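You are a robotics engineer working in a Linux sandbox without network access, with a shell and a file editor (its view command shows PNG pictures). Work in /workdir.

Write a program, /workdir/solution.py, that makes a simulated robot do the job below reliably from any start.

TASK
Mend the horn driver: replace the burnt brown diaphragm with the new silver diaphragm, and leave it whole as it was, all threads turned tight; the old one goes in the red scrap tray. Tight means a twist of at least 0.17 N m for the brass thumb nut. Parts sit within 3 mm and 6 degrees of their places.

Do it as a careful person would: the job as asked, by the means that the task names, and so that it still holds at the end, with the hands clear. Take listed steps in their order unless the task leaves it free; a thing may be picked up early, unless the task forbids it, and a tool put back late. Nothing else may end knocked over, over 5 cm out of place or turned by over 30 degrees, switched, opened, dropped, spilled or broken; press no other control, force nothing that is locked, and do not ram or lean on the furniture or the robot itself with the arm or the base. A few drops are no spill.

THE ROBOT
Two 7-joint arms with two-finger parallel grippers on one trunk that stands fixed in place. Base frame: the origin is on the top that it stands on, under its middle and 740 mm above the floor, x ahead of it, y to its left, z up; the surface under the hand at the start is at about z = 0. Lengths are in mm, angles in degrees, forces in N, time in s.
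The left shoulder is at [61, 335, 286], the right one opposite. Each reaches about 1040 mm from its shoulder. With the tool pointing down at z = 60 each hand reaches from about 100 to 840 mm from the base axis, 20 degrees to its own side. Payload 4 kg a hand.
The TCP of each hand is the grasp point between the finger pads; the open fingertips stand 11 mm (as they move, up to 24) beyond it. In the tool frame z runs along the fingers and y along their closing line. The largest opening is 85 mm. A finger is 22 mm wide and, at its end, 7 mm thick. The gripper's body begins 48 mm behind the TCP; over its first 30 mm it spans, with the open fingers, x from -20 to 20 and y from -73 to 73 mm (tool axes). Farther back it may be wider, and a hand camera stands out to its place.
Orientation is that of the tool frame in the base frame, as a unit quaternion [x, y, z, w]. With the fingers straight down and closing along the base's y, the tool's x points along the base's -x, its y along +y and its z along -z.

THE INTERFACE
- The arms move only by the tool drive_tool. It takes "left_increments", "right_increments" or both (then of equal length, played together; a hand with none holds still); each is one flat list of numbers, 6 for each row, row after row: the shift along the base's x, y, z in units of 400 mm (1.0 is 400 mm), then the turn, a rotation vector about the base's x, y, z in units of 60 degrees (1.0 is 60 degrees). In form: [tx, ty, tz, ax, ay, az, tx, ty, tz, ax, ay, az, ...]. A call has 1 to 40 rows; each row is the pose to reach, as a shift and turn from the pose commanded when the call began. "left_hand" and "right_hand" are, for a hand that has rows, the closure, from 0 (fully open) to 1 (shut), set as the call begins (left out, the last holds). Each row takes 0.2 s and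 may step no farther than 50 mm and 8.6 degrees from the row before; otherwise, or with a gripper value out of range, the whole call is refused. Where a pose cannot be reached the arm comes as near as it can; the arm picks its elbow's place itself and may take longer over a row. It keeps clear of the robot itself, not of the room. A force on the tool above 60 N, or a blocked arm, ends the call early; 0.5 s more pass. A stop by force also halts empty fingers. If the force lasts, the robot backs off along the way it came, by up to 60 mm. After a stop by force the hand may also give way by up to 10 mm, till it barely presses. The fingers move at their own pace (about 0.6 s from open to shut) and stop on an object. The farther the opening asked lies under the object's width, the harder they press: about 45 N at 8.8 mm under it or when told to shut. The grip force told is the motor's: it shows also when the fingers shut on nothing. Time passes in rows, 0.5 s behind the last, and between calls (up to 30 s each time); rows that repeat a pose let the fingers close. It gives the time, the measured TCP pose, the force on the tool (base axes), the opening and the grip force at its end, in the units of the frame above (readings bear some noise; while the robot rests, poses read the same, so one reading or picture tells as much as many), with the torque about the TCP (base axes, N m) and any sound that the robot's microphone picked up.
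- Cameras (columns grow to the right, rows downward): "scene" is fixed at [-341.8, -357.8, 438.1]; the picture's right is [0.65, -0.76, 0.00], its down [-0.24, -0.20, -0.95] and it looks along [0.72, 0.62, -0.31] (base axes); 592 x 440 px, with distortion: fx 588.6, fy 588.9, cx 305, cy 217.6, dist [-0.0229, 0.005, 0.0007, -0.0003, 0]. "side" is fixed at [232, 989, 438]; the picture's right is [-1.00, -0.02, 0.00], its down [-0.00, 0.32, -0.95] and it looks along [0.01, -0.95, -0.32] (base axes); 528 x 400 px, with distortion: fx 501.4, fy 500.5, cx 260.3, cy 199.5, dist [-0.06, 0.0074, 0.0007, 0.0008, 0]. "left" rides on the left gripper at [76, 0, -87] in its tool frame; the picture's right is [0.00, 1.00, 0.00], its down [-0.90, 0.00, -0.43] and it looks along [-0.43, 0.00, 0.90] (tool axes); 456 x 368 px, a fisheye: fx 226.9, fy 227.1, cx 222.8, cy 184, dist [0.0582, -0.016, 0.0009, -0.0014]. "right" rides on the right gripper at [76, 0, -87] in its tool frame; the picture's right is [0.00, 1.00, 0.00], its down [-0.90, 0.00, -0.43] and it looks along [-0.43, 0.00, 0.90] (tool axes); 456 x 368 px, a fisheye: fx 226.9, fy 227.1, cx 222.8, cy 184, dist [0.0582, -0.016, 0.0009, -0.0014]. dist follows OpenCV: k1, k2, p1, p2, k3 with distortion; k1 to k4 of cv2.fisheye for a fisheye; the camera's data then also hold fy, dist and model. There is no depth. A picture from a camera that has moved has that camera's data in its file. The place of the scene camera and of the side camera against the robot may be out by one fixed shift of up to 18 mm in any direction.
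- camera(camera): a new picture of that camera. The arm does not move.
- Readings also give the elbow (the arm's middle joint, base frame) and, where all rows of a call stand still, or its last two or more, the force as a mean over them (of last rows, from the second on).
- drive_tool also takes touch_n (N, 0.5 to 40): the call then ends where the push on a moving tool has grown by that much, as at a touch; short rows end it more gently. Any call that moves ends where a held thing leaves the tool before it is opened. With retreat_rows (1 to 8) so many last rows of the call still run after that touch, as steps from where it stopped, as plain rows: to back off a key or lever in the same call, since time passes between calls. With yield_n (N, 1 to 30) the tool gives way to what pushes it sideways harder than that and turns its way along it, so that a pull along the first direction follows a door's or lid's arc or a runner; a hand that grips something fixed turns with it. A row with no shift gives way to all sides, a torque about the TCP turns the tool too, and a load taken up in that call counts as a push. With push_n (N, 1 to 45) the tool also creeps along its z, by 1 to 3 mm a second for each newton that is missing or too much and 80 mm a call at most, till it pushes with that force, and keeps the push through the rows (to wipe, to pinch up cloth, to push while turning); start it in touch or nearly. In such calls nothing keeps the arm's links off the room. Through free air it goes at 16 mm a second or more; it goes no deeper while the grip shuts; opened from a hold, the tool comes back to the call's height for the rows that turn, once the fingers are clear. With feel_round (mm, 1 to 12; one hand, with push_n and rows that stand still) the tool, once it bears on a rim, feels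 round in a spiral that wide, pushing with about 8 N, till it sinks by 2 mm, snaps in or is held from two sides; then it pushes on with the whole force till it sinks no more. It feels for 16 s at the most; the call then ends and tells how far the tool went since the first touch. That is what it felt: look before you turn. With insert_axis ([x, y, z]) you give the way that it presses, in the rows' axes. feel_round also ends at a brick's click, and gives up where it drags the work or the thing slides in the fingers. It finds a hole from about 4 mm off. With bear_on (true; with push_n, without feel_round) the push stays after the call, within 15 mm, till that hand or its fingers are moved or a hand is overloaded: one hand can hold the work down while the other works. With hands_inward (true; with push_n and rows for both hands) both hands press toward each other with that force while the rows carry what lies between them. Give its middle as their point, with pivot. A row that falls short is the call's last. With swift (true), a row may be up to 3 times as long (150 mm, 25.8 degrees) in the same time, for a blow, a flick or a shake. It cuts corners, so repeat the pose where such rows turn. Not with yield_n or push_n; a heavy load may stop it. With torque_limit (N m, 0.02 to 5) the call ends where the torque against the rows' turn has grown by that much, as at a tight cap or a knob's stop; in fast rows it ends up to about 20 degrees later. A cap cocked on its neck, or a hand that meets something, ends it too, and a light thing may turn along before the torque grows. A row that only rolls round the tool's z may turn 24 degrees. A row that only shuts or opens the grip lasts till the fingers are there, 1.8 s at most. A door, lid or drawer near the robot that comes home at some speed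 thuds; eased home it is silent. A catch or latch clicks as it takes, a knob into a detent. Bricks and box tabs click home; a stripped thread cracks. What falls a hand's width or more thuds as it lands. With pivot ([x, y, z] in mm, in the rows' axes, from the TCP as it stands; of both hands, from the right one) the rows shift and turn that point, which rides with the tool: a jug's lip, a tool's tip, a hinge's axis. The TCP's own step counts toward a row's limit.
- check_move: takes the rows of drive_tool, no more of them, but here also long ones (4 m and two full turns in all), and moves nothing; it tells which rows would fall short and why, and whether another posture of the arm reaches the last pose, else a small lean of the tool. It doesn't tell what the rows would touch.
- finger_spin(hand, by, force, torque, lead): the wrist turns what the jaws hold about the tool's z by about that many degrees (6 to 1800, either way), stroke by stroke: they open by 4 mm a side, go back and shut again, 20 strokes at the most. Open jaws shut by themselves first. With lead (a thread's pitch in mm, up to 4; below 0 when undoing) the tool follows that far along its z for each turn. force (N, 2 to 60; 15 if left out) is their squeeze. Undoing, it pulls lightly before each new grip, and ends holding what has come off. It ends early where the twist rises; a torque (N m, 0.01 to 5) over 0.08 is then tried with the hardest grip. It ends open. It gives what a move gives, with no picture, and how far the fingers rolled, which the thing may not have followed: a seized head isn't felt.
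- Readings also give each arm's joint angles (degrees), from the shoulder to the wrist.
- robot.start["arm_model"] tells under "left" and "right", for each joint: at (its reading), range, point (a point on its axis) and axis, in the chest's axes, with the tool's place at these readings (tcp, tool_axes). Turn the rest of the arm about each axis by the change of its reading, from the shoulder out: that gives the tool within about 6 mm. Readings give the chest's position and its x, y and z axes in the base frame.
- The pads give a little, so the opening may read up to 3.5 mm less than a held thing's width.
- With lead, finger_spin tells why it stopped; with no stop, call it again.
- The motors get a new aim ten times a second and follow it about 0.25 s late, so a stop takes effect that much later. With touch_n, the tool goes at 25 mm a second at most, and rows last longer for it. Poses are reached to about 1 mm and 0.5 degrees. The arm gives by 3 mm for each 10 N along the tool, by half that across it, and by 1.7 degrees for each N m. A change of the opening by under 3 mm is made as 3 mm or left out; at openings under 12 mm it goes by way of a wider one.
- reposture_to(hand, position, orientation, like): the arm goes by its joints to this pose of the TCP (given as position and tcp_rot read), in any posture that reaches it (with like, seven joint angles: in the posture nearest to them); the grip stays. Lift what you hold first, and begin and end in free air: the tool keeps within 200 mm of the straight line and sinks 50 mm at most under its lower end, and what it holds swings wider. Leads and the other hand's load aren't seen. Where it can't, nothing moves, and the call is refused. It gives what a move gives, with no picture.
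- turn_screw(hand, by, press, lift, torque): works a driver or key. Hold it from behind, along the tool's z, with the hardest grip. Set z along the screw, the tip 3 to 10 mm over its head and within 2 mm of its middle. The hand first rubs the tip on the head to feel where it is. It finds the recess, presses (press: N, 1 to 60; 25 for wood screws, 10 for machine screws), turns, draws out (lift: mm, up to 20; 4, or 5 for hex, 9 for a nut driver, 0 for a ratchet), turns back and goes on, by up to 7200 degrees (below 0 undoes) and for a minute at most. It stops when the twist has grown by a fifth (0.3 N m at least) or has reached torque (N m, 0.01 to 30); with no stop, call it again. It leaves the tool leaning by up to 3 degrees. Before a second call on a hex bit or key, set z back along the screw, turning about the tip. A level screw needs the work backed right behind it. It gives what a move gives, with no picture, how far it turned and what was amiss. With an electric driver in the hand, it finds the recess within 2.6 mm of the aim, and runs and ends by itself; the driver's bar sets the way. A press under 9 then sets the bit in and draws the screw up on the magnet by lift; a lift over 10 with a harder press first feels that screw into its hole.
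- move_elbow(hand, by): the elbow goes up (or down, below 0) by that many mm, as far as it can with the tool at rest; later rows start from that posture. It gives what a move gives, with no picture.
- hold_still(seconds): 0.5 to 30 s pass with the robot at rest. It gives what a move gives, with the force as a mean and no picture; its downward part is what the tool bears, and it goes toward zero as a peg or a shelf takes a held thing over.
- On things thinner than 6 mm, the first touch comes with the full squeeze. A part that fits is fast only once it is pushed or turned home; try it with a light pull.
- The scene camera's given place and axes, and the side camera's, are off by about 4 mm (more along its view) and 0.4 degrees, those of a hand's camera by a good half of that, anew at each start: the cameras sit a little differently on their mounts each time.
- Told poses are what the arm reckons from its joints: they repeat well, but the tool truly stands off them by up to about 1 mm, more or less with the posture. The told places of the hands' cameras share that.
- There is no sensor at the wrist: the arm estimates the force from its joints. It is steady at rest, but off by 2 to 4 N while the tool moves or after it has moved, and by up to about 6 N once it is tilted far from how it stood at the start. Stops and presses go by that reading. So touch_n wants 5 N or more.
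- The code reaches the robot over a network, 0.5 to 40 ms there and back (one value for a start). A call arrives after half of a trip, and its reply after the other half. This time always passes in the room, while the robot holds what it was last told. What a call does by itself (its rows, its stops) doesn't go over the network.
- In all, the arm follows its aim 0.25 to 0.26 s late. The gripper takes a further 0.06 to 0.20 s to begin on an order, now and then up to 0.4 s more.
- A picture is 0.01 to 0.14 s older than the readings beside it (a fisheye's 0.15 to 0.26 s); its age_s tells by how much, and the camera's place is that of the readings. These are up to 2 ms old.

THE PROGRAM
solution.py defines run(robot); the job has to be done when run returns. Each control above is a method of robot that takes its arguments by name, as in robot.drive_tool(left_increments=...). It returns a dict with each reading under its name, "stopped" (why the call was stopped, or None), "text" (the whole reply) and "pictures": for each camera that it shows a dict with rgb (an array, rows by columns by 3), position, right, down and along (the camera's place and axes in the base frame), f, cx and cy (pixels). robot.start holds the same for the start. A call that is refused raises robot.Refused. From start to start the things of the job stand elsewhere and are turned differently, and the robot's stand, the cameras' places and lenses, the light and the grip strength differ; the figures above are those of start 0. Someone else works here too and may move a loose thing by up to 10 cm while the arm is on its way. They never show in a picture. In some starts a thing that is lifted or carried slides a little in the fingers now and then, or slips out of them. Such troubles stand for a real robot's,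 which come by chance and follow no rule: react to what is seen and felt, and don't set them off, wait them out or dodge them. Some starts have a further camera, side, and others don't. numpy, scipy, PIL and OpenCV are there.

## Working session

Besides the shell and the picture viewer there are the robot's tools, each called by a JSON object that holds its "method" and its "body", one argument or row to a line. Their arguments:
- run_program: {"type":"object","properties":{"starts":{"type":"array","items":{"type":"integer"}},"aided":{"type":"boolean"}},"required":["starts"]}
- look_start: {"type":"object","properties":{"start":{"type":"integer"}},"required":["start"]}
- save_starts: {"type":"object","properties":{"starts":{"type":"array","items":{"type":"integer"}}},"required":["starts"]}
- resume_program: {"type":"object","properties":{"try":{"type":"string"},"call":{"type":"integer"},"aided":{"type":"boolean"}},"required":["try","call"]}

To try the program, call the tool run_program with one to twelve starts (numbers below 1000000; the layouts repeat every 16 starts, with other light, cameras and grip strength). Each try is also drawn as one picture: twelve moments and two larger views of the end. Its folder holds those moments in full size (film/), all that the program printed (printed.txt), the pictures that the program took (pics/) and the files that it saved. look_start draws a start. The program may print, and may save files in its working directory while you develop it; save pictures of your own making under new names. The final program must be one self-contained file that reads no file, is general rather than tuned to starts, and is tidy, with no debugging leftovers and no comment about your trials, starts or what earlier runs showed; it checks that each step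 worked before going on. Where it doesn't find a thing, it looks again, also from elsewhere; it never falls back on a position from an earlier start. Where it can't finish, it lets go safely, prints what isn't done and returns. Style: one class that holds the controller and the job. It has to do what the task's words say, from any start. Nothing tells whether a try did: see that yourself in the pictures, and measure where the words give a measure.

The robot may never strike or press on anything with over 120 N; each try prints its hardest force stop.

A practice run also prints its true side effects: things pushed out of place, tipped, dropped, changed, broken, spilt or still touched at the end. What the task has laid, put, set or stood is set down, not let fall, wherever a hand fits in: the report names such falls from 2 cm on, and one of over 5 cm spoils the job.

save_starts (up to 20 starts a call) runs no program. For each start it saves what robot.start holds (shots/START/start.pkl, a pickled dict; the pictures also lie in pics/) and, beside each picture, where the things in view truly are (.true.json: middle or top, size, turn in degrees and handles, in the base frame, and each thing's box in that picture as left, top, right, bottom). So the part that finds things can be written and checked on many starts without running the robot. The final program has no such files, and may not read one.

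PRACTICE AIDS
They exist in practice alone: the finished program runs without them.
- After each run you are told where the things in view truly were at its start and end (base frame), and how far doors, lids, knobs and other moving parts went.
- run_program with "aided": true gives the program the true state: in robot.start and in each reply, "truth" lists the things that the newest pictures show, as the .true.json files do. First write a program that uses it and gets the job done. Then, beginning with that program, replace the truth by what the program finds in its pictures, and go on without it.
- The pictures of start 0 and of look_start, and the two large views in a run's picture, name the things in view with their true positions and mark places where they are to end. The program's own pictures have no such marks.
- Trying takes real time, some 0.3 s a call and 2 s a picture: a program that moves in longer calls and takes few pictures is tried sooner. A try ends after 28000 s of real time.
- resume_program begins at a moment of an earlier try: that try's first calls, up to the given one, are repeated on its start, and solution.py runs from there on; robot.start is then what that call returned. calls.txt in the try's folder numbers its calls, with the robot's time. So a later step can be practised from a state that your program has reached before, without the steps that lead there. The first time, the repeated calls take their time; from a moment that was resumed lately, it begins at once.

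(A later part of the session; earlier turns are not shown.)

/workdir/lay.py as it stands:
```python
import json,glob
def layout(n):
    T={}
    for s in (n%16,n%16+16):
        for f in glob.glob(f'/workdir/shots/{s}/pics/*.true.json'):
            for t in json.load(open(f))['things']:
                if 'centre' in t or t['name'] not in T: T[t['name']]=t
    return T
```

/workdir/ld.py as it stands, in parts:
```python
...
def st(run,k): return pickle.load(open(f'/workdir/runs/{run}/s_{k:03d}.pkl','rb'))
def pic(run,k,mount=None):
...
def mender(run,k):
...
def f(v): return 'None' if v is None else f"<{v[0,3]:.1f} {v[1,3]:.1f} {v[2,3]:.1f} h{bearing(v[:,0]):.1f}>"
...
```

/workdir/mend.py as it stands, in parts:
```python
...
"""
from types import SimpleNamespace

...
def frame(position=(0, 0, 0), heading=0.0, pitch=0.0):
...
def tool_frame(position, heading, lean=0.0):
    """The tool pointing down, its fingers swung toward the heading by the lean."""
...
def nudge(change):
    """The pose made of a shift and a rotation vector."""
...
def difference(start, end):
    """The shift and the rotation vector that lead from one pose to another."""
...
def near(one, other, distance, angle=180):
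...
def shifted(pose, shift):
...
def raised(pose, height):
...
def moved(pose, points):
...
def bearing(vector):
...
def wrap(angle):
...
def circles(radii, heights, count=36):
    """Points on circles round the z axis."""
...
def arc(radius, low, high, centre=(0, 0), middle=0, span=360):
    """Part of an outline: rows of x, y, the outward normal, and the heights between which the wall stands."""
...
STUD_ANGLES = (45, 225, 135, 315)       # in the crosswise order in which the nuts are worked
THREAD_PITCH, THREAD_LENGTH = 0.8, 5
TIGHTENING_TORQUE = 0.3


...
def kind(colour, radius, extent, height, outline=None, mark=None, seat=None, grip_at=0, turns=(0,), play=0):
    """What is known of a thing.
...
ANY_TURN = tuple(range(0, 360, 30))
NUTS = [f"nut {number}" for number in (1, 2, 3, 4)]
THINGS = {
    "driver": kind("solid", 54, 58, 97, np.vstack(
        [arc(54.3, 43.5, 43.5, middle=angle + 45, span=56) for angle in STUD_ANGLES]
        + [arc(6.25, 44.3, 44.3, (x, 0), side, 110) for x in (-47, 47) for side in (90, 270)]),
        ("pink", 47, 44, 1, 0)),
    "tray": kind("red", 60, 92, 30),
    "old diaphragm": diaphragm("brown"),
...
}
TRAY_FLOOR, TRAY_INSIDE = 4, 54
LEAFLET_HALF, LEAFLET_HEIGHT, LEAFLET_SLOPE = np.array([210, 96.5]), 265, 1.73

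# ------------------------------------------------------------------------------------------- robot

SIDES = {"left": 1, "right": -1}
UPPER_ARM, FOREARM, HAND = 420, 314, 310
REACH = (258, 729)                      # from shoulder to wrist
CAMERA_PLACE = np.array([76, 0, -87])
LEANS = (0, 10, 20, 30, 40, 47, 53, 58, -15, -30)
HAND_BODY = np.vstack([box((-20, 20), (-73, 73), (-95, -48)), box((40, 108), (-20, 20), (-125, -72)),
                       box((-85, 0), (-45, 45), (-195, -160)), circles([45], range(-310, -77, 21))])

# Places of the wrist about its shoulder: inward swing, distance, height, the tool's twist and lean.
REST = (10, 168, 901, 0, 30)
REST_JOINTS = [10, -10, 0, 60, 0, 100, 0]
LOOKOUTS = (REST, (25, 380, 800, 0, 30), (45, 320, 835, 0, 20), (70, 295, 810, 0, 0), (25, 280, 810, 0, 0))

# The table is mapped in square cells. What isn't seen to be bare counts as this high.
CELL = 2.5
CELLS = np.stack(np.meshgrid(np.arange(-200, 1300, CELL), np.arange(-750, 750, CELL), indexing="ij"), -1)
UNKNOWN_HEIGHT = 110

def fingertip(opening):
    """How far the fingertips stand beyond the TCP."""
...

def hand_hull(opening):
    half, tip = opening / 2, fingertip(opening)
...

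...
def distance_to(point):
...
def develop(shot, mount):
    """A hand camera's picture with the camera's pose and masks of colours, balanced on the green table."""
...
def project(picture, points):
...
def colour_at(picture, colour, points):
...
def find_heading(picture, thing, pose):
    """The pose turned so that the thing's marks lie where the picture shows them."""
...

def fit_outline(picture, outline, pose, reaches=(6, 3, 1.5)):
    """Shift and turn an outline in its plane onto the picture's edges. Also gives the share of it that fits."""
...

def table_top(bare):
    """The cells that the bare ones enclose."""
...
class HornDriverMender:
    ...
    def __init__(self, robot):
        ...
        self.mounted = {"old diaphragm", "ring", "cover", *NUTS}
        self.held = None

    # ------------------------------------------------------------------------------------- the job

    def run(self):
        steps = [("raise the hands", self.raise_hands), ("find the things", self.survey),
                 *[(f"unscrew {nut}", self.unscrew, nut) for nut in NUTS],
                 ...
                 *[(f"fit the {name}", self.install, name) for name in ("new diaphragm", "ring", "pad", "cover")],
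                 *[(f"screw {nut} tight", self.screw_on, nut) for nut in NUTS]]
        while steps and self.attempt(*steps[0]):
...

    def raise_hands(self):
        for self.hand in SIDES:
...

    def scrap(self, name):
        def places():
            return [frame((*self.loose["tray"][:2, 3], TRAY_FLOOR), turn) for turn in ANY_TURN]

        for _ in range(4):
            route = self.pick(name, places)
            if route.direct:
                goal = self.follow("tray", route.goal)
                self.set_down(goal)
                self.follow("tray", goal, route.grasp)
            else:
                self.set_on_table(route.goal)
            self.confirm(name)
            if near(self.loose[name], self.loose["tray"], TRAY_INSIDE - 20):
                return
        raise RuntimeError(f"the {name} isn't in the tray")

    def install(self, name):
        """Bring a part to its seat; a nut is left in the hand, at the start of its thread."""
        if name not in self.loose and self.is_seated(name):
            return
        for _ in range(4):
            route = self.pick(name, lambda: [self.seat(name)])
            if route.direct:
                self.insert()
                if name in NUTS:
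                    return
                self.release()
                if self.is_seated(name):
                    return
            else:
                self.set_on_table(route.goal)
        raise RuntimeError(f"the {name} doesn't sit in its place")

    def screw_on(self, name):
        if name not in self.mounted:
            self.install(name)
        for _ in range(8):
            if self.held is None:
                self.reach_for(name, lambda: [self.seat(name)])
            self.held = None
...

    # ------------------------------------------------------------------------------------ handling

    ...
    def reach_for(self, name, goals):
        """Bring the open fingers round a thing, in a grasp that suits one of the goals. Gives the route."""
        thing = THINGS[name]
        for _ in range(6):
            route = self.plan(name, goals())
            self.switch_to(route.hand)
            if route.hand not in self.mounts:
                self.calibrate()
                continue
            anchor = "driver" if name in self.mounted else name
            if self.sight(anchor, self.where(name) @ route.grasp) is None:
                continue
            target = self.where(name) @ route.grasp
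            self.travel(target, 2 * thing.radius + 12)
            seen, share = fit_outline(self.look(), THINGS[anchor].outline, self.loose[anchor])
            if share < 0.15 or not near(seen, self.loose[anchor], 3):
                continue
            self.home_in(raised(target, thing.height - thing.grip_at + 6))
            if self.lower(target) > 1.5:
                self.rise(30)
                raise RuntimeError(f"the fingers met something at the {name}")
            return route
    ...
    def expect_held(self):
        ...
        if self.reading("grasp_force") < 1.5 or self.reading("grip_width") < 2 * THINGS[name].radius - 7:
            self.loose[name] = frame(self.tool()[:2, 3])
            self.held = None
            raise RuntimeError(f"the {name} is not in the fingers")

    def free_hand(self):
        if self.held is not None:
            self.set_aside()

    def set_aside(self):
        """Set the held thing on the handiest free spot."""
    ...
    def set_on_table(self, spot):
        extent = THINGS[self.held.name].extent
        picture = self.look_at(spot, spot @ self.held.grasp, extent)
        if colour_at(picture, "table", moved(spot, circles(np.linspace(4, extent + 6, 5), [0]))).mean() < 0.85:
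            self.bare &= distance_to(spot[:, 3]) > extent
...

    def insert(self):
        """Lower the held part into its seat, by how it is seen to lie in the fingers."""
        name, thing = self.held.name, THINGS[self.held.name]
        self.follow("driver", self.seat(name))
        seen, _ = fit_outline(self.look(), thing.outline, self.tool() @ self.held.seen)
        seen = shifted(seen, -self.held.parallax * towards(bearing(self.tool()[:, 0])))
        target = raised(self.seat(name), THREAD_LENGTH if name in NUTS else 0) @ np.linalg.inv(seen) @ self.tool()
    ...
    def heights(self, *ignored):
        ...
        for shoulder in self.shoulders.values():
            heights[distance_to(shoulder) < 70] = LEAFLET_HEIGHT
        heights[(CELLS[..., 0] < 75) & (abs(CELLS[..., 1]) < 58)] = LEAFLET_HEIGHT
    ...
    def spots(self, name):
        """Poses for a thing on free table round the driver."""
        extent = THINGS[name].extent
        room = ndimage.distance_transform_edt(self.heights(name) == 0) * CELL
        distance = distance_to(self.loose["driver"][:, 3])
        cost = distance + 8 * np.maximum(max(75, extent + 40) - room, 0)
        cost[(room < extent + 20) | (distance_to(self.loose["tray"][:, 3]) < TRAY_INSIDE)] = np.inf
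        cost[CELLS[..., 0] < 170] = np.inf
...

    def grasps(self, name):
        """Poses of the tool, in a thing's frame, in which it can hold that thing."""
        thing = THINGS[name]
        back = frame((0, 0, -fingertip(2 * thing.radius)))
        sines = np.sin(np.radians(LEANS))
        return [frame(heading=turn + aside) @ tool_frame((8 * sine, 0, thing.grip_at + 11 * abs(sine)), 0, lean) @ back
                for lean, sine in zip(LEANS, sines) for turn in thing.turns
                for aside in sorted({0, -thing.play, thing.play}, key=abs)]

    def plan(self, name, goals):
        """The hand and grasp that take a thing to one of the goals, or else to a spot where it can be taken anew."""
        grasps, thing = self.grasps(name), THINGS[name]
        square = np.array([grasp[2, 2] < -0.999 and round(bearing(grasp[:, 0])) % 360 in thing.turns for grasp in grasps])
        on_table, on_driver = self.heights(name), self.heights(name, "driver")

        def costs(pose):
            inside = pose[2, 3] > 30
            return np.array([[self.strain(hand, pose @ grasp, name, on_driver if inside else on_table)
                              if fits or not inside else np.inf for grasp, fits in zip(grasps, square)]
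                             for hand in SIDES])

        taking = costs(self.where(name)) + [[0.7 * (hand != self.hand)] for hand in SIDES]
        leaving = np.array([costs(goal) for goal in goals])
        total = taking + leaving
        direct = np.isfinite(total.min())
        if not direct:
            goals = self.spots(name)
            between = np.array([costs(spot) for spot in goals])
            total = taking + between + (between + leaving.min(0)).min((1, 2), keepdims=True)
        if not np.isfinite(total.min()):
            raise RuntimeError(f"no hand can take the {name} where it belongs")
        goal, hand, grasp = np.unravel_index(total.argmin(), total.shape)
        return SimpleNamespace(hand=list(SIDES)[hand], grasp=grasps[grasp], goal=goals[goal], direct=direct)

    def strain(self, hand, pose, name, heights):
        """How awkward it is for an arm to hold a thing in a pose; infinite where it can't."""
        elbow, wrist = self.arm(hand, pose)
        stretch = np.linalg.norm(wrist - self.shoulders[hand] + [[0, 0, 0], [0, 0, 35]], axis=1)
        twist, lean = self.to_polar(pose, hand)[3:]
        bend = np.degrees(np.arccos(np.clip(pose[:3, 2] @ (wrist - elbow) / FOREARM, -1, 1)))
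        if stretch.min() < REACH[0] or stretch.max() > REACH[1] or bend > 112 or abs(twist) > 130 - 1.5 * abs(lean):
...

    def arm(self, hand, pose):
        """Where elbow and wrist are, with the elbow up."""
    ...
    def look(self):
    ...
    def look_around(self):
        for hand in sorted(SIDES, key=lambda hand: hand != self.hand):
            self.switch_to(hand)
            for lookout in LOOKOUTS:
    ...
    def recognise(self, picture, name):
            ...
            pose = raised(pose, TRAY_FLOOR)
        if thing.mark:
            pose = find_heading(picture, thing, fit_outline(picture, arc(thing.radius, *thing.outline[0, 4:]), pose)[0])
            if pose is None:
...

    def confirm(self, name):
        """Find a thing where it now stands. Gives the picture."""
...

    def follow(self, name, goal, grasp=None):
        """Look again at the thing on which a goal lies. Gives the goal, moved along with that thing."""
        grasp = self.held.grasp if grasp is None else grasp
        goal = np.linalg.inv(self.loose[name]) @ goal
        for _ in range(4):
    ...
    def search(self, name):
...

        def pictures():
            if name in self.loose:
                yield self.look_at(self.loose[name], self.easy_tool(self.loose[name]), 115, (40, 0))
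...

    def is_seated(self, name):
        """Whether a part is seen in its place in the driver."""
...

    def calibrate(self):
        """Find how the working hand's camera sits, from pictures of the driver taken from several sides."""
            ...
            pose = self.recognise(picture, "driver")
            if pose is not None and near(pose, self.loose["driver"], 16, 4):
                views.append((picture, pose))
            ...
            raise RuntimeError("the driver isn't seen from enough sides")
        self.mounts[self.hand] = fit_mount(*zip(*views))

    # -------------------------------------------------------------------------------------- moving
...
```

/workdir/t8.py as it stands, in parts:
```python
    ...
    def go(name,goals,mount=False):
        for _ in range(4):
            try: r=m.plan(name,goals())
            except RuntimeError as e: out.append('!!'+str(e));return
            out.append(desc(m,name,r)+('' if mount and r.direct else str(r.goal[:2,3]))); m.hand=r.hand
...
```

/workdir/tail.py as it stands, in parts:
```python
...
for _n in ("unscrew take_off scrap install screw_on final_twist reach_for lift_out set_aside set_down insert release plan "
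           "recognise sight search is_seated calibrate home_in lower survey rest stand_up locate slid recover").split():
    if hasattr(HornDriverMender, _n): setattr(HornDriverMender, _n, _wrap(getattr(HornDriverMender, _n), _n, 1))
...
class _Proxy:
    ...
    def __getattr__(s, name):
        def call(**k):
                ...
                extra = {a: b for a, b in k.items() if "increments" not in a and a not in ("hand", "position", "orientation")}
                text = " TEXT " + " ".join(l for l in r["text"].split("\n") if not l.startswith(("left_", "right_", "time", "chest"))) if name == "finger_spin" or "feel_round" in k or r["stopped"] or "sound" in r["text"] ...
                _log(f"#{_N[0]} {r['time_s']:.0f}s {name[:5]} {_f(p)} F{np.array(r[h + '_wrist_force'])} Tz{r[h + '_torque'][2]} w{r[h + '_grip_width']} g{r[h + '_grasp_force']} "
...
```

View /tmp/m.png

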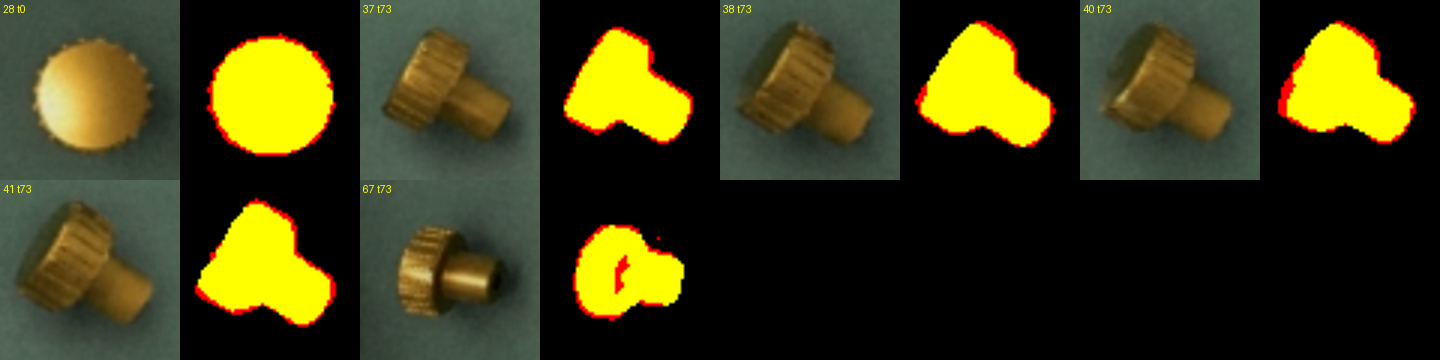

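```bash
cd /workdir && cp mend.py mend_v1.py && cat > ed.py <<'E'
def edit(*pairs,f='/workdir/mend.py'):
    s=open(f).read()
    for a,b in zip(pairs[::2],pairs[1::2]):
        if isinstance(a,tuple):
            assert s.count(a[0])==1,('start',a[0],s.count(a[0])); i=s.index(a[0]); j=s.index(a[1],i+1); s=s[:i]+b+s[j:]
        else:
            assert s.count(a)==1,(a,s.count(a)); s=s.replace(a,b)
    open(f,'w').write(s)
E
python3 - <<'E'
from ed import edit
edit(
"TIGHTENING_TORQUE = 0.3","TIGHTENING_TORQUE = 0.26",
'kind("red", 60, 92, 30)','kind("red", 60, 92, 25)',
'''TRAY_FLOOR, TRAY_INSIDE = 4, 54
LEAFLET_HALF, LEAFLET_HEIGHT, LEAFLET_SLOPE = np.array([210, 96.5]), 265, 1.73
''','''TRAY_FLOOR, TRAY_INSIDE = 4, 54
LEAFLET_HALF, LEAFLET_HEIGHT, LEAFLET_SLOPE = np.array([210, 96.5]), 265, 1.73
NUT_HEAD = np.array([0, 0, 19])
NUT_SOLIDS = (circles([10.9], [13.5, 24], 18), circles([6], [0, 13.5], 18))
LYING_TILTS = (73, 90)


def toppled(pose):
    return pose[2, 2] < 0.9


def tipped(ground, tilt):
    """The pose of a nut that rests at a tilt, with its head over a pose on the ground."""
    pose = frame(pitch=tilt) @ frame(-NUT_HEAD)
    return ground @ raised(pose, -moved(pose, np.vstack(NUT_SOLIDS))[:, 2].min())


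def ground_under(nut):
    """The pose on the ground from which a nut is tipped."""
    return frame((*moved(nut, NUT_HEAD)[:2], moved(nut, np.vstack(NUT_SOLIDS))[:, 2].min()), bearing(nut[:, 1]) - 90)

''',
('def fit_outline(','def table_top('),'''def fit_outline(picture, outline, pose, reaches=(6, 3, 1.5), any_height=False):
    """Shift and turn an outline onto the picture's edges. Also gives the share of it that fits."""
    free = np.array([1, 1, any_height])
    for reach in reaches:
        matches = match_edges(picture, outline, pose, reach)
        result = least_squares(lambda v: np.r_[misfit(picture, matches, pose @ frame(free * v[:3], v[3])), 0.1 * v],
                               np.zeros(4), loss="cauchy", f_scale=reach / 5)
        pose = pose @ frame(free * result.x[:3], result.x[3])
    return pose, (abs(result.fun[:-4]) < 0.7).sum() / len(outline)


def fit_mount(pictures, poses):
    """How a camera truly sits on its mount, so that its pictures agree on where the driver stands; and how well."""
    outline, change = THINGS["driver"].outline, np.zeros(9)
    views = [(picture, fit_outline(picture, outline, pose, any_height=True)[0]) for picture, pose in zip(pictures, poses)]

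    def corrected(v):
        return [(dict(picture, pose=picture["pose"] @ nudge(v)), poses[0] @ frame(v[6:8], v[8])) for picture in pictures]

    def errors(v):
        return np.concatenate([misfit(picture, found, pose) for (picture, pose), found in zip(corrected(v), matches)]
                              + [0.1 * v[:3], v[3:6]])

    for reach in (3, 3, 1.5):
        matches = [match_edges(picture, outline, pose, reach) for picture, pose in views]
        change = least_squares(errors, change, loss="soft_l1", f_scale=0.3).x
        views = corrected(change)
    return nudge(change), (abs(errors(change)) < 0.7).sum() / len(outline) / len(pictures)


def nut_overlap(picture, pose):
    """How well a nut's silhouette covers what stands out from the ground there, and the pixels between them."""
    drawn = np.zeros(picture["image"].shape[:2], np.uint8)
    for solid in NUT_SOLIDS:
        corners = np.round(16 * project(picture, moved(pose, solid))).astype(np.int32)
        cv2.fillConvexPoly(drawn, cv2.convexHull(corners), 1, shift=4)
    found = cv2.dilate(drawn, np.ones((25, 25), np.uint8)) & picture["colours"]["solid"]
    if not found.any():
        return 0, np.zeros(2)
    offset = cv2.findNonZero(found).mean(0) - cv2.findNonZero(drawn).mean(0)
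    return (drawn & found).sum() / (drawn | found).sum(), offset.ravel()


def find_attitude(above, aslant, ground):
    """The pose of a nut that stands, lies or stands on its head near a pose on the ground, or None."""
    pixels = project(above, ground[:3, 3] + [[0, 0, 0], [1, 0, 0], [0, 1, 0]])
    scale = np.linalg.inv(pixels[1:] - pixels[0])
    poses = [ground]
    for turn, tilt in [(0, 180)] + [(turn, tilt) for turn in range(0, 360, 4) for tilt in LYING_TILTS]:
        pose = tipped(ground @ frame(heading=turn), tilt)
        poses.append(shifted(pose, nut_overlap(above, pose)[1] @ scale))
    scores = [nut_overlap(above, pose)[0] + nut_overlap(aslant, pose)[0] for pose in poses]
    return poses[np.argmax(scores)] if max(scores) > 1.1 else None


''',
'''        self.held = None

    # ------------------------------------------------------------------------------------- the job
''','''        self.held = None
        self.aim = np.eye(4)                                # the tool's pose that is being worked toward
        self.shunned = []                                   # hands and aims that have led to a hitch

    # ------------------------------------------------------------------------------------- the job
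''',
('''                 *[(f"screw {nut} tight", self.screw_on''','    def raise_hands'),'''                 *[(f"screw on {nut}", self.screw_on, nut) for nut in NUTS], ("tighten the nuts", self.tighten)]
        while steps and self.attempt(*steps[0]):
            steps.pop(0)
        left = [step[0] for step in steps]
        if not self.attempt("put down what is held", self.free_hand):
            self.drive([raised(self.tool(), -self.tool()[2, 3])], step=2, touch_n=7)
            self.release()
        if not self.attempt("withdraw", self.rest):
            left.append("take the hands clear")
        print("Not done: " + "; ".join(left) + "." if left else "The horn driver is mended.")

    def attempt(self, title, step, *arguments):
        for _ in range(8):
            try:
                self.free_hand()
                step(*arguments)
                return True
            except (RuntimeError, self.robot.Refused) as hitch:
                print(f"Hitch in '{title}': {hitch}")
                self.shunned.append((self.hand, self.aim))
        return False

''',
('    def scrap(self','    # ------------------------------------------------------------------------------------ handling'),'''    def scrap(self, name):
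        def places():
            return [frame((*self.loose["tray"][:2, 3], TRAY_FLOOR), turn) for turn in ANY_TURN]

        for _ in range(5):
            if name in self.loose:
                self.confirm(name)
                if near(self.loose[name], self.loose["tray"], TRAY_INSIDE - 15):
                    return
            route = self.pick(name, places)
            if route.direct:
                goal = self.follow("tray", route.goal, route.grasp)
                self.set_down(goal)
                self.follow("tray", goal, route.grasp)
            else:
                self.set_on_table(route.goal)
        raise RuntimeError(f"the {name} isn't in the tray")

    def install(self, name):
        if name not in self.loose and self.is_seated(name):
            return
        if name not in self.loose and name not in self.mounted:
            self.search(name)
        self.bring_to_seat(name)
        self.release()
        if not self.is_seated(name):
            raise RuntimeError(f"the {name} doesn't sit in its place")

    def screw_on(self, name):
        """Start a nut and run it down to just short of the cover, which one nut alone would tip."""
        if name in self.mounted:
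            self.unscrew(name)
        self.bring_to_seat(name)
        self.held = None
        jammed = self.spin_on(RUN_DOWN / 2)
        self.reach_for(name, lambda: [self.seat(name)])
        if jammed or not self.holds_fast(name) or self.spin_on(RUN_DOWN / 2):
            raise RuntimeError(f"{name} hasn't taken its thread")

    def tighten(self):
        """Go round the nuts crosswise, a little at a time, until none of them turns any more."""
        for _ in range(12):
            if all([self.nip_up(name) for name in NUTS]):
                break
        else:
            raise RuntimeError("the nuts don't get tight")
        if not self.is_seated("cover", *NUTS):
            raise RuntimeError("the nuts don't hold the cover down evenly")

    def nip_up(self, name):
        """Give a nut one stroke, and a last twist with the hardest grip once it bites. True if it was tight already."""
        self.reach_for(name, lambda: [self.seat(name)])
        if not self.spin_on(150):
            return False
        rolled = self.readings["fingers rolled"]
        self.set_opening(0)
        self.drive([self.tool() @ frame(heading=12)], turn_step=2)
        self.set_opening(2 * THINGS[name].radius + 10)
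        return rolled < 12

    def spin_on(self, angle):
        """Turn on the nut between the fingers. True if the twist reached the tightening torque."""
        self.call("finger_spin", by=angle, lead=THREAD_PITCH, force=15, torque=TIGHTENING_TORQUE)
        return "torque asked" in self.readings["text"]

    def holds_fast(self, name):
        """Whether the nut between the fingers withstands a light pull."""
        self.set_opening(2 * THINGS[name].radius - 5)
        start, force = self.tool(), self.reading("wrist_force")[2]
        self.drive([raised(start, 3.5)], step=1)
        pull = force - self.reading("wrist_force")[2]
        self.drive([start], step=1)
        self.set_opening(2 * THINGS[name].radius + 10)
        return pull > 5

''',
"THREAD_PITCH, THREAD_LENGTH = 0.8, 5\n","THREAD_PITCH, THREAD_LENGTH = 0.8, 5\nRUN_DOWN = 1800                         # degrees that a nut goes on freely\n",
('            anchor = "driver" if','            self.home_in(raised(target, thing.height'),'''            anchor = "driver" if name in self.mounted else name
            upright = not toppled(self.loose[anchor])
            self.aim = self.where(name) @ route.grasp
            if self.sight(anchor, self.aim if upright else None) is None:
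                continue
            target = self.where(name) @ route.grasp
            self.travel(target, 2 * thing.radius + 12)
            if upright:
                seen, share = fit_outline(self.look(), THINGS[anchor].outline, self.loose[anchor])
                if share < 0.15 or not near(seen, self.loose[anchor], 3):
                    continue
''',
'''    def insert(self):''','''    def bring_to_seat(self, name):
        for _ in range(5):
            route = self.pick(name, lambda: [self.seat(name)])
            if route.direct:
                return self.insert()
            self.set_on_table(route.goal)
        raise RuntimeError(f"the {name} can't be brought to its place")

    def insert(self):''',
'''        self.follow("driver", self.seat(name))
        seen, _ = fit_outline(self.look(), thing.outline, self.tool() @ self.held.seen)
''','''        self.follow("driver", self.seat(name), self.held.grasp)
        seen, _ = fit_outline(self.look(), thing.outline, self.tool() @ self.held.seen)
        if not near(seen, self.tool() @ self.held.seen, 1.5):
            raise RuntimeError(f"the {name} has slid in the fingers")
''',
'''            heights[distance_to(shoulder) < 70] = LEAFLET_HEIGHT''','''            heights[distance_to(shoulder) < 80] = LEAFLET_HEIGHT''',
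('        extent = THINGS[name].extent\n        room =','        cost[(room < extent + 20)'),'''        extent, heights = THINGS[name].extent, self.heights(name)
        room, elbow_room = (ndimage.distance_transform_edt(heights <= limit) * CELL for limit in (0, UNKNOWN_HEIGHT))
        cost = (distance_to(self.loose["driver"][:, 3]) + 8 * np.maximum(max(75, extent + 40) - room, 0)
                + 4 * np.maximum(130 - elbow_room, 0))
''',
('    def grasps(self','    def arm(self'),'''    def grasps(self, name):
        """Poses of the tool, in a thing's frame, in which it can hold that thing as it now rests."""
        thing, pose = THINGS[name], self.where(name)
        ground, turns, grip_at = np.eye(4), thing.turns, thing.grip_at
        if toppled(pose):
            ground, turns, grip_at = np.linalg.inv(pose) @ ground_under(pose), (0, 180), 2.5
        back = frame((0, 0, -fingertip(2 * thing.radius)))
        return [ground @ frame(heading=turn + aside) @ tool_frame((8 * sine, 0, grip_at + 11 * abs(sine)), 0, lean) @ back
                for lean, sine in zip(LEANS, np.sin(np.radians(LEANS))) for turn in turns
                for aside in sorted({0, -thing.play, thing.play}, key=abs)]

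    def plan(self, name, goals):
        """The hand and grasp that take a thing to one of the goals, or else to a spot where it can be taken anew."""
        grasps, thing = self.grasps(name), THINGS[name]
        square = np.array([grasp[2, 2] < -0.999 and round(bearing(grasp[:, 0])) % 360 in thing.turns for grasp in grasps])
        on_table, on_driver = self.heights(name), self.heights(name, "driver")

        def costs(*poses):
            return np.array([[[self.strain(hand, pose @ grasp, name, on_driver if pose[2, 3] > 35 else on_table)
                               if fits or pose[2, 3] <= 35 else np.inf for grasp, fits in zip(grasps, square)]
                              for hand in SIDES] for pose in poses])

        def best(places, leaving, direct):
            total = costs(self.where(name)) + [[0.7 * (hand != self.hand)] for hand in SIDES] + leaving
            place, hand, grasp = np.unravel_index(total.argmin(), total.shape)
            return SimpleNamespace(hand=list(SIDES)[hand], grasp=grasps[grasp], goal=places[place], direct=direct,
                                   cost=total.min() + 2 * (not direct))

        if toppled(self.where(name)):
            spots = [tipped(spot, tilt) for spot in self.spots(name) for tilt in (0, *LYING_TILTS)]
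            route = best(spots, costs(*spots) + [[[8 * toppled(spot)]] for spot in spots], False)
        else:
            leaving = costs(*goals)
            route = best(goals, leaving, True)
            if route.cost > 4:
                spots = self.spots(name)
                between = costs(*spots)
                relay = best(spots, between + (between + leaving.min(0)).min((1, 2), keepdims=True), False)
                route = relay if relay.cost < route.cost else route
        if not np.isfinite(route.cost):
            raise RuntimeError(f"no hand can take the {name} where it belongs")
        return route

    def strain(self, hand, pose, name, heights):
        """How awkward it is for an arm to hold a thing in a pose; infinite where it can't."""
        twist, lean = self.to_polar(pose, hand)[3:]
        if pose[2, 2] > 0 or not -38 < lean < 62 or abs(twist) > 130 - 1.5 * abs(lean):
            return np.inf
        elbow, wrist = self.arm(hand, pose)
        stretch = np.linalg.norm(wrist - self.shoulders[hand] + [[0, 0, 0], [0, 0, 35]], axis=1)
        bend = np.degrees(np.arccos(np.clip(pose[:3, 2] @ (wrist - elbow) / FOREARM, -1, 1)))
        hull = hand_hull(2 * THINGS[name].radius + 12)
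        if stretch.min() < REACH[0] or stretch.max() > REACH[1] or bend > 112 or self.intrusion(hand, pose, hull, heights) > 0:
            return np.inf
        viewing = raised(pose @ frame(-CAMERA_PLACE[:2]), UNKNOWN_HEIGHT)
        hitches = sum(hand == other and (abs(pose - aim) < [0.4, 0.4, 0.4, 30]).all() for other, aim in self.shunned)
        return ((twist / 110) ** 2 + abs(lean) / 20 + ((stretch[0] - 500) / 230) ** 4
                + 3 * (self.intrusion(hand, viewing, hull, heights) > 0) + 2 * hitches)

''',
"def hand_hull(opening):","@lru_cache\ndef hand_hull(opening):",
"from types import SimpleNamespace","from functools import lru_cache\nfrom types import SimpleNamespace",
'''        for hand in sorted(SIDES, key=lambda hand: hand != self.hand):
''','''        for hand in [self.hand] if self.held else sorted(SIDES, key=lambda hand: hand != self.hand):
''',
('''        if thing.mark:
            pose = find_heading''','    def confirm(self'),'''        rough = self.hand not in self.mounts
        ground = pose[2, 3]
        if thing.mark:
            body = arc(thing.radius, *thing.outline[0, 4:])
            pose = find_heading(picture, thing, fit_outline(picture, body, pose, any_height=rough)[0])
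            if pose is None:
                return None
        pose, share = fit_outline(picture, thing.outline, pose, any_height=rough)
        return raised(pose, ground - pose[2, 3]) if share > 0.3 or name in NUTS else None

    def sight(self, name, tool=None):
        """Look at a thing and note its pose. Gives the picture if it was where expected, else None."""
        expected, thing = self.loose[name], THINGS[name]
        tool = self.easy_tool(expected) if tool is None else tool
        picture = self.look_at(frame((*expected[:2, 3], thing.height / 2)), tool, thing.extent)
        pose = self.recognise(picture, name)
        if pose is not None and name in NUTS:
            ground = frame(pose[:3, 3], bearing(self.easy_tool(pose)[:, 0]))
            pose = find_attitude(picture, self.look_at(raised(pose, thing.height / 2), tool, thing.extent, (55, 0)), ground)
        if pose is None:
            self.search(name)
            return None
        if not toppled(pose):
            period = 360 / thing.mark[3] if thing.mark else 1
            pose = pose @ frame(heading=period * round(wrap(bearing(expected[:, 1]) - bearing(pose[:, 1])) / period))
        self.note(name, pose)
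        return picture if near(pose, expected, 8, 20 if toppled(pose) else 8) else None

''',
'''    def follow(self, name, goal, grasp=None):
        """Look again at the thing on which a goal lies. Gives the goal, moved along with that thing."""
        grasp = self.held.grasp if grasp is None else grasp
''','''    def follow(self, name, goal, grasp):
        """Look again at the thing on which a goal lies. Gives the goal, moved along with that thing."""
        self.aim = goal @ grasp
''',
'''        if self.held is not None:
            raise RuntimeError(f"the {name} is no longer in sight")
        thing = THINGS[name]
''','''        thing = THINGS[name]
        if thing.seat and name in self.loose and near(self.loose[name], self.loose["driver"], 60) and self.is_seated(name):
            del self.loose[name]
            self.mounted.add(name)
            raise RuntimeError(f"the {name} has stayed in the driver")
''',
('    def is_seated(self','    def calibrate(self'),'''    def is_seated(self, *names):
        """Whether parts are seen in their places in the driver."""
        picture = self.confirm("driver")
        for name in names:
            thing = THINGS[name]
            pose, share = fit_outline(picture, thing.outline, self.seat(name), (3, 1.5))
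            top = moved(pose, circles([0.4 * thing.radius, 0.85 * thing.radius], [thing.outline[0, 5]]))
            if share < 0.3 or not near(pose, self.seat(name), 2.5, 4) or colour_at(picture, thing.colour, top).mean() < 0.4:
                return False
        return True

''',
'''        self.mounts[self.hand] = fit_mount(*zip(*views))
''','''        mount, share = fit_mount(*zip(*views))
        if share < 0.5:
            raise RuntimeError("the pictures of the driver don't agree")
        self.mounts[self.hand] = mount
''',
'near(pose, self.loose["driver"], 16, 4)','near(pose, self.loose["driver"], 25, 4)',
)
E
cat > t9.py <<'E'
from ld import *
import lay,time
O=THINGS['driver'].outline
def cal(m,pics,T):
    V=[(p,P) for p in pics for P in [m.recognise(p,'driver')] if P is not None]
    M,sh=fit_mount(*zip(*V))
    E=[fit_outline(dict(p,pose=p['pose']@M),O,frame(T['centre'][:2],T['yaw'])) for p,P in V]
    print(len(V),np.concatenate(difference(np.eye(4),M)),round(sh,2),np.mean([e[0][:2,3] for e in E],0)-T['centre'][:2],np.std([e[0][:2,3] for e in E],0))
r='011_start13'
for a in (13,75):
    ks=[k for k in range(a,a+12) if st(r,k)['hand'] not in st(r,k)['mounts']][-7:]
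    cal(mender(r,ks[0]),[pic(r,k) for k in ks],lay.layout(13)['horn driver magnet'])
for d in sorted(glob.glob('runs/010*')):
    m=HornDriverMender(types.SimpleNamespace(start=pickle.load(open('shots/0/start.pkl','rb'))))
    cal(m,[develop(list(pickle.load(open(f,'rb'))['pictures'].values())[0],np.eye(4)) for f in sorted(glob.glob(d+'/*calib*'))],lay.layout(int(d[-2:]))['horn driver magnet'])
r='011_start4'; m=mender(r,41); t=time.time()
for a,b in((41,40),(38,37),(41,37)):
    P=m.recognise(pic(r,a),'nut 2'); A=find_attitude(pic(r,a),pic(r,b),P)
    print(moved(A,[0,0,12.5]),np.degrees(np.arccos(A[2,2])),bearing(A[:,2]),nut_overlap(pic(r,a),A),nut_overlap(pic(r,b),A),nut_overlap(pic(r,a),P)[0],time.time()-t)
m.loose['nut 2']=A
import t8
for P in (A,tipped(frame((400,0),40),180),tipped(frame((400,0),40),90),tipped(frame((400,0),150),73)):
    m.loose['nut 2']=P
    while toppled(m.loose['nut 2']):
        t=time.time();R=m.plan('nut 2',[m.seat('nut 2')]); print(t8.desc(m,'nut 2',R),m.to_polar(R.goal@R.grasp,R.hand)[4].round(),f(R.goal),np.degrees(np.arccos(R.goal[2,2])),round(time.time()-t),end=' || '); m.loose['nut 2']=R.goal
    print()
E
python3 t9.py; python3 t8.py 1 4 9
```

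```text
7 [ 0.9   1.83 -3.62  0.29  0.03 -0.07] 0.87 [-0.7  -0.32] [0.13 0.14]
6 [-1.19 -0.03  9.76  0.21 -0.09 -0.27] 0.97 [-1.19 -0.21] [0.2  0.12]
6 [-2.82 -3.78  3.01 -0.04 -0.11  0.24] 0.96 [-0.05 -0.01] [0.12 0.25]
6 [-2.44 -0.78 -3.86  0.02  0.49  0.04] 0.97 [-1.61  0.38] [0.1  0.14]
6 [-0.02  0.02  0.98  0.   -0.02  0.21] 0.96 [-0.16  0.43] [0.21 0.15]
6 [-2.15 -0.55  1.04  0.25  0.66  0.67] 0.93 [-0.46 -0.2 ] [0.3  0.26]
6 [ 1.03  1.56 -1.27 -0.04  0.13  0.24] 0.97 [-0.02 -0.57] [0.09 0.09]
6 [ 1.22 -2.56 -7.74 -0.08  0.31 -0.26] 0.94 [ 0.79 -0.6 ] [0.24 0.3 ]
6 [-0.58 -1.2  -1.88 -0.12  0.09 -0.27] 0.95 [-0.33 -0.6 ] [0.21 0.19]
6 [-1.91 -1.08  2.67 -0.21  0.21 -0.01] 0.95 [0.01 0.53] [0.13 0.1 ]
6 [-0.6  -1.69  1.72 -0.02  0.43 -0.  ] 0.91 [-0.03 -0.26] [0.27 0.22]
6 [-2.48 -0.65  3.05 -0.    0.2   0.05] 0.97 [-0.34  0.46] [0.16 0.11]
6 [-2.43  2.66 -1.03  0.49  0.2   0.25] 0.9 [-0.68 -0.  ] [0.21 0.25]
6 [-1.01  1.18  2.99  0.11  0.34 -0.25] 0.95 [-0.66  0.93] [0.19 0.09]
[157.84 272.71  10.13] 73.00000000000001 135.9779334704364 (np.float64(0.9016393442622951), array([-0.04,  0.42])) (np.float64(0.9219143576826196), array([-0.43, -0.25])) 0.6841715976331361 0.5335183143615723
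[157.75 272.91  10.13] 73.00000000000001 139.94355803680148 (np.float64(0.9037520391517129), array([0.13, 0.43])) (np.float64(0.8688995215311005), array([-0.76, -0.31])) 0.70917225950783 1.1029253005981445
[157.91 272.75  10.13] 73.00000000000001 139.97793347043634 (np.float64(0.905940594059406), array([0.11, 0.2 ])) (np.float64(0.8625954198473282), array([-1.06, -0.47])) 0.6841715976331361 1.6412832736968994
1 20 s nut1:r tw9>0[ 452. -108.] | nut2:r tw-12>-7[ 532. -272.] | nut3:r tw13>-7[ 620. -260.] | nut4:r tw13>12[ 480. -192.] | covr:r tw43>-12[358. -60.] | ring:r tw43>-5[588.  40.] | oldm:r* tw43>-8[ 435. -275.] | oldm:l tw-28>-13 L53[979.   3.] | newm:r tw-63>43 | ring:r tw-5>43 | covr:r tw-12>43 | nut1:r tw0>9 | nut2:r tw-7>-12 | nut3:r tw-7>13 | nut4:r tw12>13
4 15 s nut1:r tw4>0[250.  -2.] | nut2:r tw-3>-10[265. 245.] | nut3:r tw4>-3[335. 218.] | nut4:r tw-4>35[312.  30.] | covr:r tw0>11[ 535. -165.] | ring:r tw0>-6[175. -78.] | oldm:r tw0>-2[ 347. -150.] | newm:r tw-77>0 | ring:r tw-6>0 | covr:r tw11>0 | nut1:r tw0>4 | nut2:r tw-10>-3 | nut3:r tw-3>4 | nut4:r tw35>-4
9 24 s nut1:r tw7>-0[482. -82.] | nut2:r tw13>9[ 540. -150.] | nut3:r tw7>-9[468.   5.] | nut4:r tw12>-9[400. -52.] | covr:r tw10>9[392.  82.] | ring:r tw10>-9[ 535. -258.] | oldm:r* tw10>-24[ 435. -165.] | oldm:l tw-22>-11 L53[978.  24.] | newm:r* tw-27>30 L10[ 658. -192.] | newm:r tw-13>10 | ring:r tw-9>10 | covr:r tw9>10 | nut1:r tw-0>7 | nut2:r tw9>13 | nut3:r tw-9>7 | nut4:r tw-9>12Traceback (most recent call last):
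  File "/workdir/t9.py", line 25, in <module>
    t=time.time();R=m.plan('nut 2',[m.seat('nut 2')]); print(t8.desc(m,'nut 2',R),m.to_polar(R.goal@R.grasp,R.hand)[4].round(),f(R.goal),np.degrees(np.arccos(R.goal[2,2])),round(time.time()-t),end=' || '); m.loose['nut 2']=R.goal
                    ~~~~~~^^^^^^^^^^^^^^^^^^^^^^^^^^^
  File "/workdir/mend.py", line 789, in plan
    raise RuntimeError(f"no hand can take the {name} where it belongs")
RuntimeError: no hand can take the nut 2 where it belongs
```

```bash
cd /workdir && python3 - <<'E'
from ed import edit
edit("ground_under(pose), (0, 180), 2.5","ground_under(pose), (0, 180, 35, -35, 145, -145), 2.5",
"if pose[2, 2] > 0 or not -38","if pose[2, 2] > 0 or abs(pose[2, 1]) > 0.05 or not -38",
"+ 3 * (self.intrusion(hand, viewing","+ 5 * (self.intrusion(hand, viewing",
'''        extent = THINGS[self.held.name].extent
        picture = self.look_at(spot, spot @ self.held.grasp, extent)
''','''        extent, self.aim = THINGS[self.held.name].extent, spot @ self.held.grasp
        picture = self.look_at(spot, self.aim, extent)
''',
'''moved(spot, circles(np.linspace(4, extent + 6, 5), [0]))''','''circles(np.linspace(4, extent + 6, 5), [0]) + spot[:3, 3] * [1, 1, 0]''')
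edit("stand_up locate slid recover","holds_fast nip_up spin_on tighten bring_to_seat",f='/workdir/tail.py')
s=open('t9.py').read()
open('t9.py','w').write(s[:s.index("r='011_start13'")]+s[s.index("r='011_start4'"):])
E
python3 t9.py | tail -4; python3 t8.py 4 5 7 | cut -c190-420
```

```text
Still running in the background as job /tmp/bash_jobs.1000/70ca60462061 (pid 2559).
```

```bash
kill -- -$(cat /tmp/bash_jobs.1000/70ca60462061/pid); cd /workdir && timeout 100 python3 -u t9.py | tail -4 | cut -c1-700
```

```text
[157.84 272.71  10.13] 73.00000000000001 135.9779334704364 (np.float64(0.9016393442622951), array([-0.04,  0.42])) (np.float64(0.9219143576826196), array([-0.43, -0.25])) 0.6841715976331361 0.5326135158538818
[157.75 272.91  10.13] 73.00000000000001 139.94355803680148 (np.float64(0.9037520391517129), array([0.13, 0.43])) (np.float64(0.8688995215311005), array([-0.76, -0.31])) 0.70917225950783 1.0397825241088867
[157.91 272.75  10.13] 73.00000000000001 139.97793347043634 (np.float64(0.905940594059406), array([0.11, 0.2 ])) (np.float64(0.8625954198473282), array([-1.06, -0.47])) 0.6841715976331361 1.5212621688842773
nut2:r* tw-72>-15 L-30 -30.0 <280.7 -27.5 6.5 h180.0> 73.00000000000001 2 || nut2:r* tw-21>-6 -0.0 <280.7 259.1 6.5 h-150.0> 73.0 2 || nut2:r* tw-6>-6 -0.0 <280.7 259.1 6.5 h-150.0> 73.0 3 || nut2:r* tw-6>-6 -0.0 <280.7 259.1 6.5 h-150.0> 73.0 3 || nut2:r* tw-6>-6 -0.0 <280.7 259.1 6.5 h-150.0> 73.0 2 || nut2:r* tw-6>-6 -0.0 <280.7 259.1 6.5 h-150.0> 73.0 2 || nut2:r* tw-6>-6 -0.0 <280.7 259.1 6.5 h-150.0> 73.0 3 || nut2:r* tw-6>-6 -0.0 <280.7 259.1 6.5 h-150.0> 73.0 2 || nut2:r* tw-6>-6 -0.0 <280.7 259.1 6.5 h-150.0> 73.0 2 || nut2:r* tw-6>-6 -0.0 <280.7 259.1 6.5 h-150.0> 73.0 2 || nut2:r* tw-6>-6 -0.0 <280.7 259.1 6.5 h-150.0> 73.0 3 || nut2:r*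 tw-6>-6 -0.0 <280.7 259.1 6.5 h-150.0> 73.0 
```

```bash
cd /workdir && python3 - <<'E'
from ed import edit
edit(('''            spots = [tipped(spot, tilt) for spot in self.spots''','''        else:
            leaving = costs'''),'''            spots = self.spots(name)
            route = best(spots, costs(*spots), False)
            if not np.isfinite(route.cost):     # lay it where a hand can lean back far enough to set it up
                lying = [tipped(spot, tilt) for spot in spots for tilt in LYING_TILTS]
                onward = [[[self.strain(hand, ground_under(pose) @ tool_frame((8, 0, 30), 0, -30), name, on_table)]
                           for hand in SIDES] for pose in lying]
                route = best(lying, costs(*lying) + onward, False)
''')
s=open('t9.py').read()
open('t9.py','w').write(s.replace("    while toppled(m.loose['nut 2']):\n","    for _ in range(4):\n        if not toppled(m.loose['nut 2']): break\n"))
E
timeout 200 python3 t9.py | tail -4; timeout 200 python3 t8.py 4 5 7 | cut -c190-420
```

```text
[157.84 272.71  10.13] 73.00000000000001 135.9779334704364 (np.float64(0.9016393442622951), array([-0.04,  0.42])) (np.float64(0.9219143576826196), array([-0.43, -0.25])) 0.6841715976331361 0.5333743095397949
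[157.75 272.91  10.13] 73.00000000000001 139.94355803680148 (np.float64(0.9037520391517129), array([0.13, 0.43])) (np.float64(0.8688995215311005), array([-0.76, -0.31])) 0.70917225950783 1.0435540676116943
[157.91 272.75  10.13] 73.00000000000001 139.97793347043634 (np.float64(0.905940594059406), array([0.11, 0.2 ])) (np.float64(0.8625954198473282), array([-1.06, -0.47])) 0.6841715976331361 1.5529296398162842
nut2:r* tw-72>-60 L-30 -30.0 <211.6 -73.2 6.5 h120.0> 73.00000000000001 3 || nut2:r* tw38>-12 L-30 43.0 <342.5 377.5 0.0 h60.0> 0.0 1 || 
47. -150.] | newm:r* tw63>73[330. 312.] | newm:r tw-67>0 | ring:r tw-6>0 | covr:r tw11>0 | nut1:r tw0>4 | nut2:r tw-10>-3 | nut3:r tw-3>4 | nut4:r tw35>-4
w-14>3[217. -89.] | newm:r tw60>-14 | ring:r tw-15>-14 | covr:r tw5>-14 | nut1:r tw-1>-11 | nut2:r tw2>14 | nut3:r tw-13>-9 | nut4:r tw-10>12
277. -125.] | newm:r* tw69>7 L20[392. 340.] | newm:l tw-28>72 | ring:r tw14>6 | covr:r tw10>6 | nut1:r tw-1>10 | nut2:r tw14>2 | nut3:r tw5>9 | nut4:r tw15>2/workdir/mend.py:1005: RuntimeWarning: invalid value encountered in arcsin
  -SIDES[hand] * wrap(bearing(pose[:, 0]) - bearing(away)), np.degrees(np.arcsin(pose[2, 0]))])
Traceback (most recent call last):
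  File "/workdir/t9.py", line 19, in <module>
    t=time.time();R=m.plan('nut 2',[m.seat('nut 2')]); print(t8.desc(m,'nut 2',R),m.to_polar(R.goal@R.grasp,R.hand)[4].round(),f(R.goal),np.degrees(np.arccos(R.goal[2,2])),round(time.time()-t),end=' || '); m.loose['nut 2']=R.goal
                    ~~~~~~^^^^^^^^^^^^^^^^^^^^^^^^^^^
  File "/workdir/mend.py", line 794, in plan
    raise RuntimeError(f"no hand can take the {name} where it belongs")
RuntimeError: no hand can take the nut 2 where it belongs
```

```bash
cd /workdir && python3 - <<'E'
from ed import edit
edit("for spot in spots for tilt in LYING_TILTS]","for spot in spots for tilt in (*LYING_TILTS, FALLING_TILT)]",
"LYING_TILTS = (73, 90)\n","LYING_TILTS, FALLING_TILT = (73, 90), 115     # from the last a nut sinks onto its side\n",
"np.degrees(np.arcsin(pose[2, 0]))])","bearing([-pose[2, 2], pose[2, 0]])])",
('''        if thing.seat and name in self.loose and near''','''
        def pictures'''),'',
('    def free_hand(self','    def set_aside'),'''    def recover(self):
        """Set down what the hand still holds, and find what has slipped from it."""
        if self.held is not None:
            self.set_aside()
        if self.lost is not None and self.is_seated(self.lost):
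            self.mounted.add(self.lost)
            del self.loose[self.lost]
        elif self.lost is not None:
            self.confirm(self.lost)
        self.lost = None

''',
'''            self.loose[name] = frame(self.tool()[:2, 3])
            self.held = None
''','''            self.loose[name] = frame(self.tool()[:2, 3])
            self.held, self.lost = None, name
''',
'''        self.held = None
        self.aim = np.eye(4) ''','''        self.held = self.lost = None
        self.aim = np.eye(4) ''',
'''        left = [step[0] for step in steps]
        if not self.attempt("put down what is held", self.free_hand):''','''        left, self.lost = [step[0] for step in steps], None
        if not self.attempt("put down what is held", self.recover) and self.held is not None:''',
"                self.free_hand()\n","                self.recover()\n",
)
edit('''if name == "finger_spin" or "feel_round" in k or r["stopped"] or "sound" in r["text"] else ""''','''if name == "finger_spin" or "feel_round" in k or "sound" in r["text"] or "heard" in r["text"] else ""''',f='tail.py')
E
timeout 200 python3 t9.py | tail -4; grep -n "rolled" runs/00*/solution.py runs/00*/printed.txt | head -5; sed -i 's/rolled = self.readings\["fingers rolled"\]/rolled = float(self.readings["text"].split("fingers rolled:")[1].split()[0])/' mend.py; cat mend.py tail.py > solution.py; python3 -m pyflakes mend.py
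```

```text
[157.84 272.71  10.13] 73.00000000000001 135.9779334704364 (np.float64(0.9016393442622951), array([-0.04,  0.42])) (np.float64(0.9219143576826196), array([-0.43, -0.25])) 0.6841715976331361 0.5212075710296631
[157.75 272.91  10.13] 73.00000000000001 139.94355803680148 (np.float64(0.9037520391517129), array([0.13, 0.43])) (np.float64(0.8688995215311005), array([-0.76, -0.31])) 0.70917225950783 1.0022785663604736
[157.91 272.75  10.13] 73.00000000000001 139.97793347043634 (np.float64(0.905940594059406), array([0.11, 0.2 ])) (np.float64(0.8625954198473282), array([-1.06, -0.47])) 0.6841715976331361 1.4670095443725586
nut2:r* tw-72>-60 L-30 -30.0 <211.6 -73.2 6.5 h120.0> 73.00000000000001 3 || nut2:r* tw38>-12 L-30 43.0 <342.5 377.5 0.0 h60.0> 0.0 1 || 
runs/003_start2/printed.txt:57:fingers rolled: -720.0
runs/003_start2/printed.txt:83:fingers rolled: -720.0
runs/003_start2/printed.txt:109:fingers rolled: -720.0
runs/003_start2/printed.txt:133:fingers rolled: -190.0
runs/006_start10/printed.txt:52:fingers rolled: -310.0Traceback (most recent call last):
  File "/workdir/t9.py", line 19, in <module>
    t=time.time();R=m.plan('nut 2',[m.seat('nut 2')]); print(t8.desc(m,'nut 2',R),m.to_polar(R.goal@R.grasp,R.hand)[4].round(),f(R.goal),np.degrees(np.arccos(R.goal[2,2])),round(time.time()-t),end=' || '); m.loose['nut 2']=R.goal
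                    ~~~~~~^^^^^^^^^^^^^^^^^^^^^^^^^^^
  File "/workdir/mend.py", line 801, in plan
    raise RuntimeError(f"no hand can take the {name} where it belongs")
RuntimeError: no hand can take the nut 2 where it belongs
python3.13: No module named pyflakes
```

```bash
cd /workdir && sed -i 's/(400,0)/(520,-150)/g' t9.py && timeout 200 python3 t9.py | tail -3
```

```text
nut2:l* tw-73>24 L-30 35.0 <180.0 -112.8 20.0 h90.0> 115.0 2 || nut2:l* tw15>-0 -0.0 <253.9 -12.6 20.0 h120.0> 115.0 3 || nut2:l* tw-0>-0 -0.0 <253.9 -12.6 20.0 h120.0> 115.0 3 || nut2:l* tw-0>-0 -0.0 <253.9 -12.6 20.0 h120.0> 115.0 3 || 
nut2:r* tw14>-14 L-30 60.0 <362.5 467.5 0.0 h60.0> 0.0 0 || 
nut2:l* tw-23>-4 L40 -33.0 <362.5 467.5 0.0 h-150.0> nan 1 || 
/workdir/t9.py:19: RuntimeWarning: invalid value encountered in arccos
  t=time.time();R=m.plan('nut 2',[m.seat('nut 2')]); print(t8.desc(m,'nut 2',R),m.to_polar(R.goal@R.grasp,R.hand)[4].round(),f(R.goal),np.degrees(np.arccos(R.goal[2,2])),round(time.time()-t),end=' || '); m.loose['nut 2']=R.goal
```

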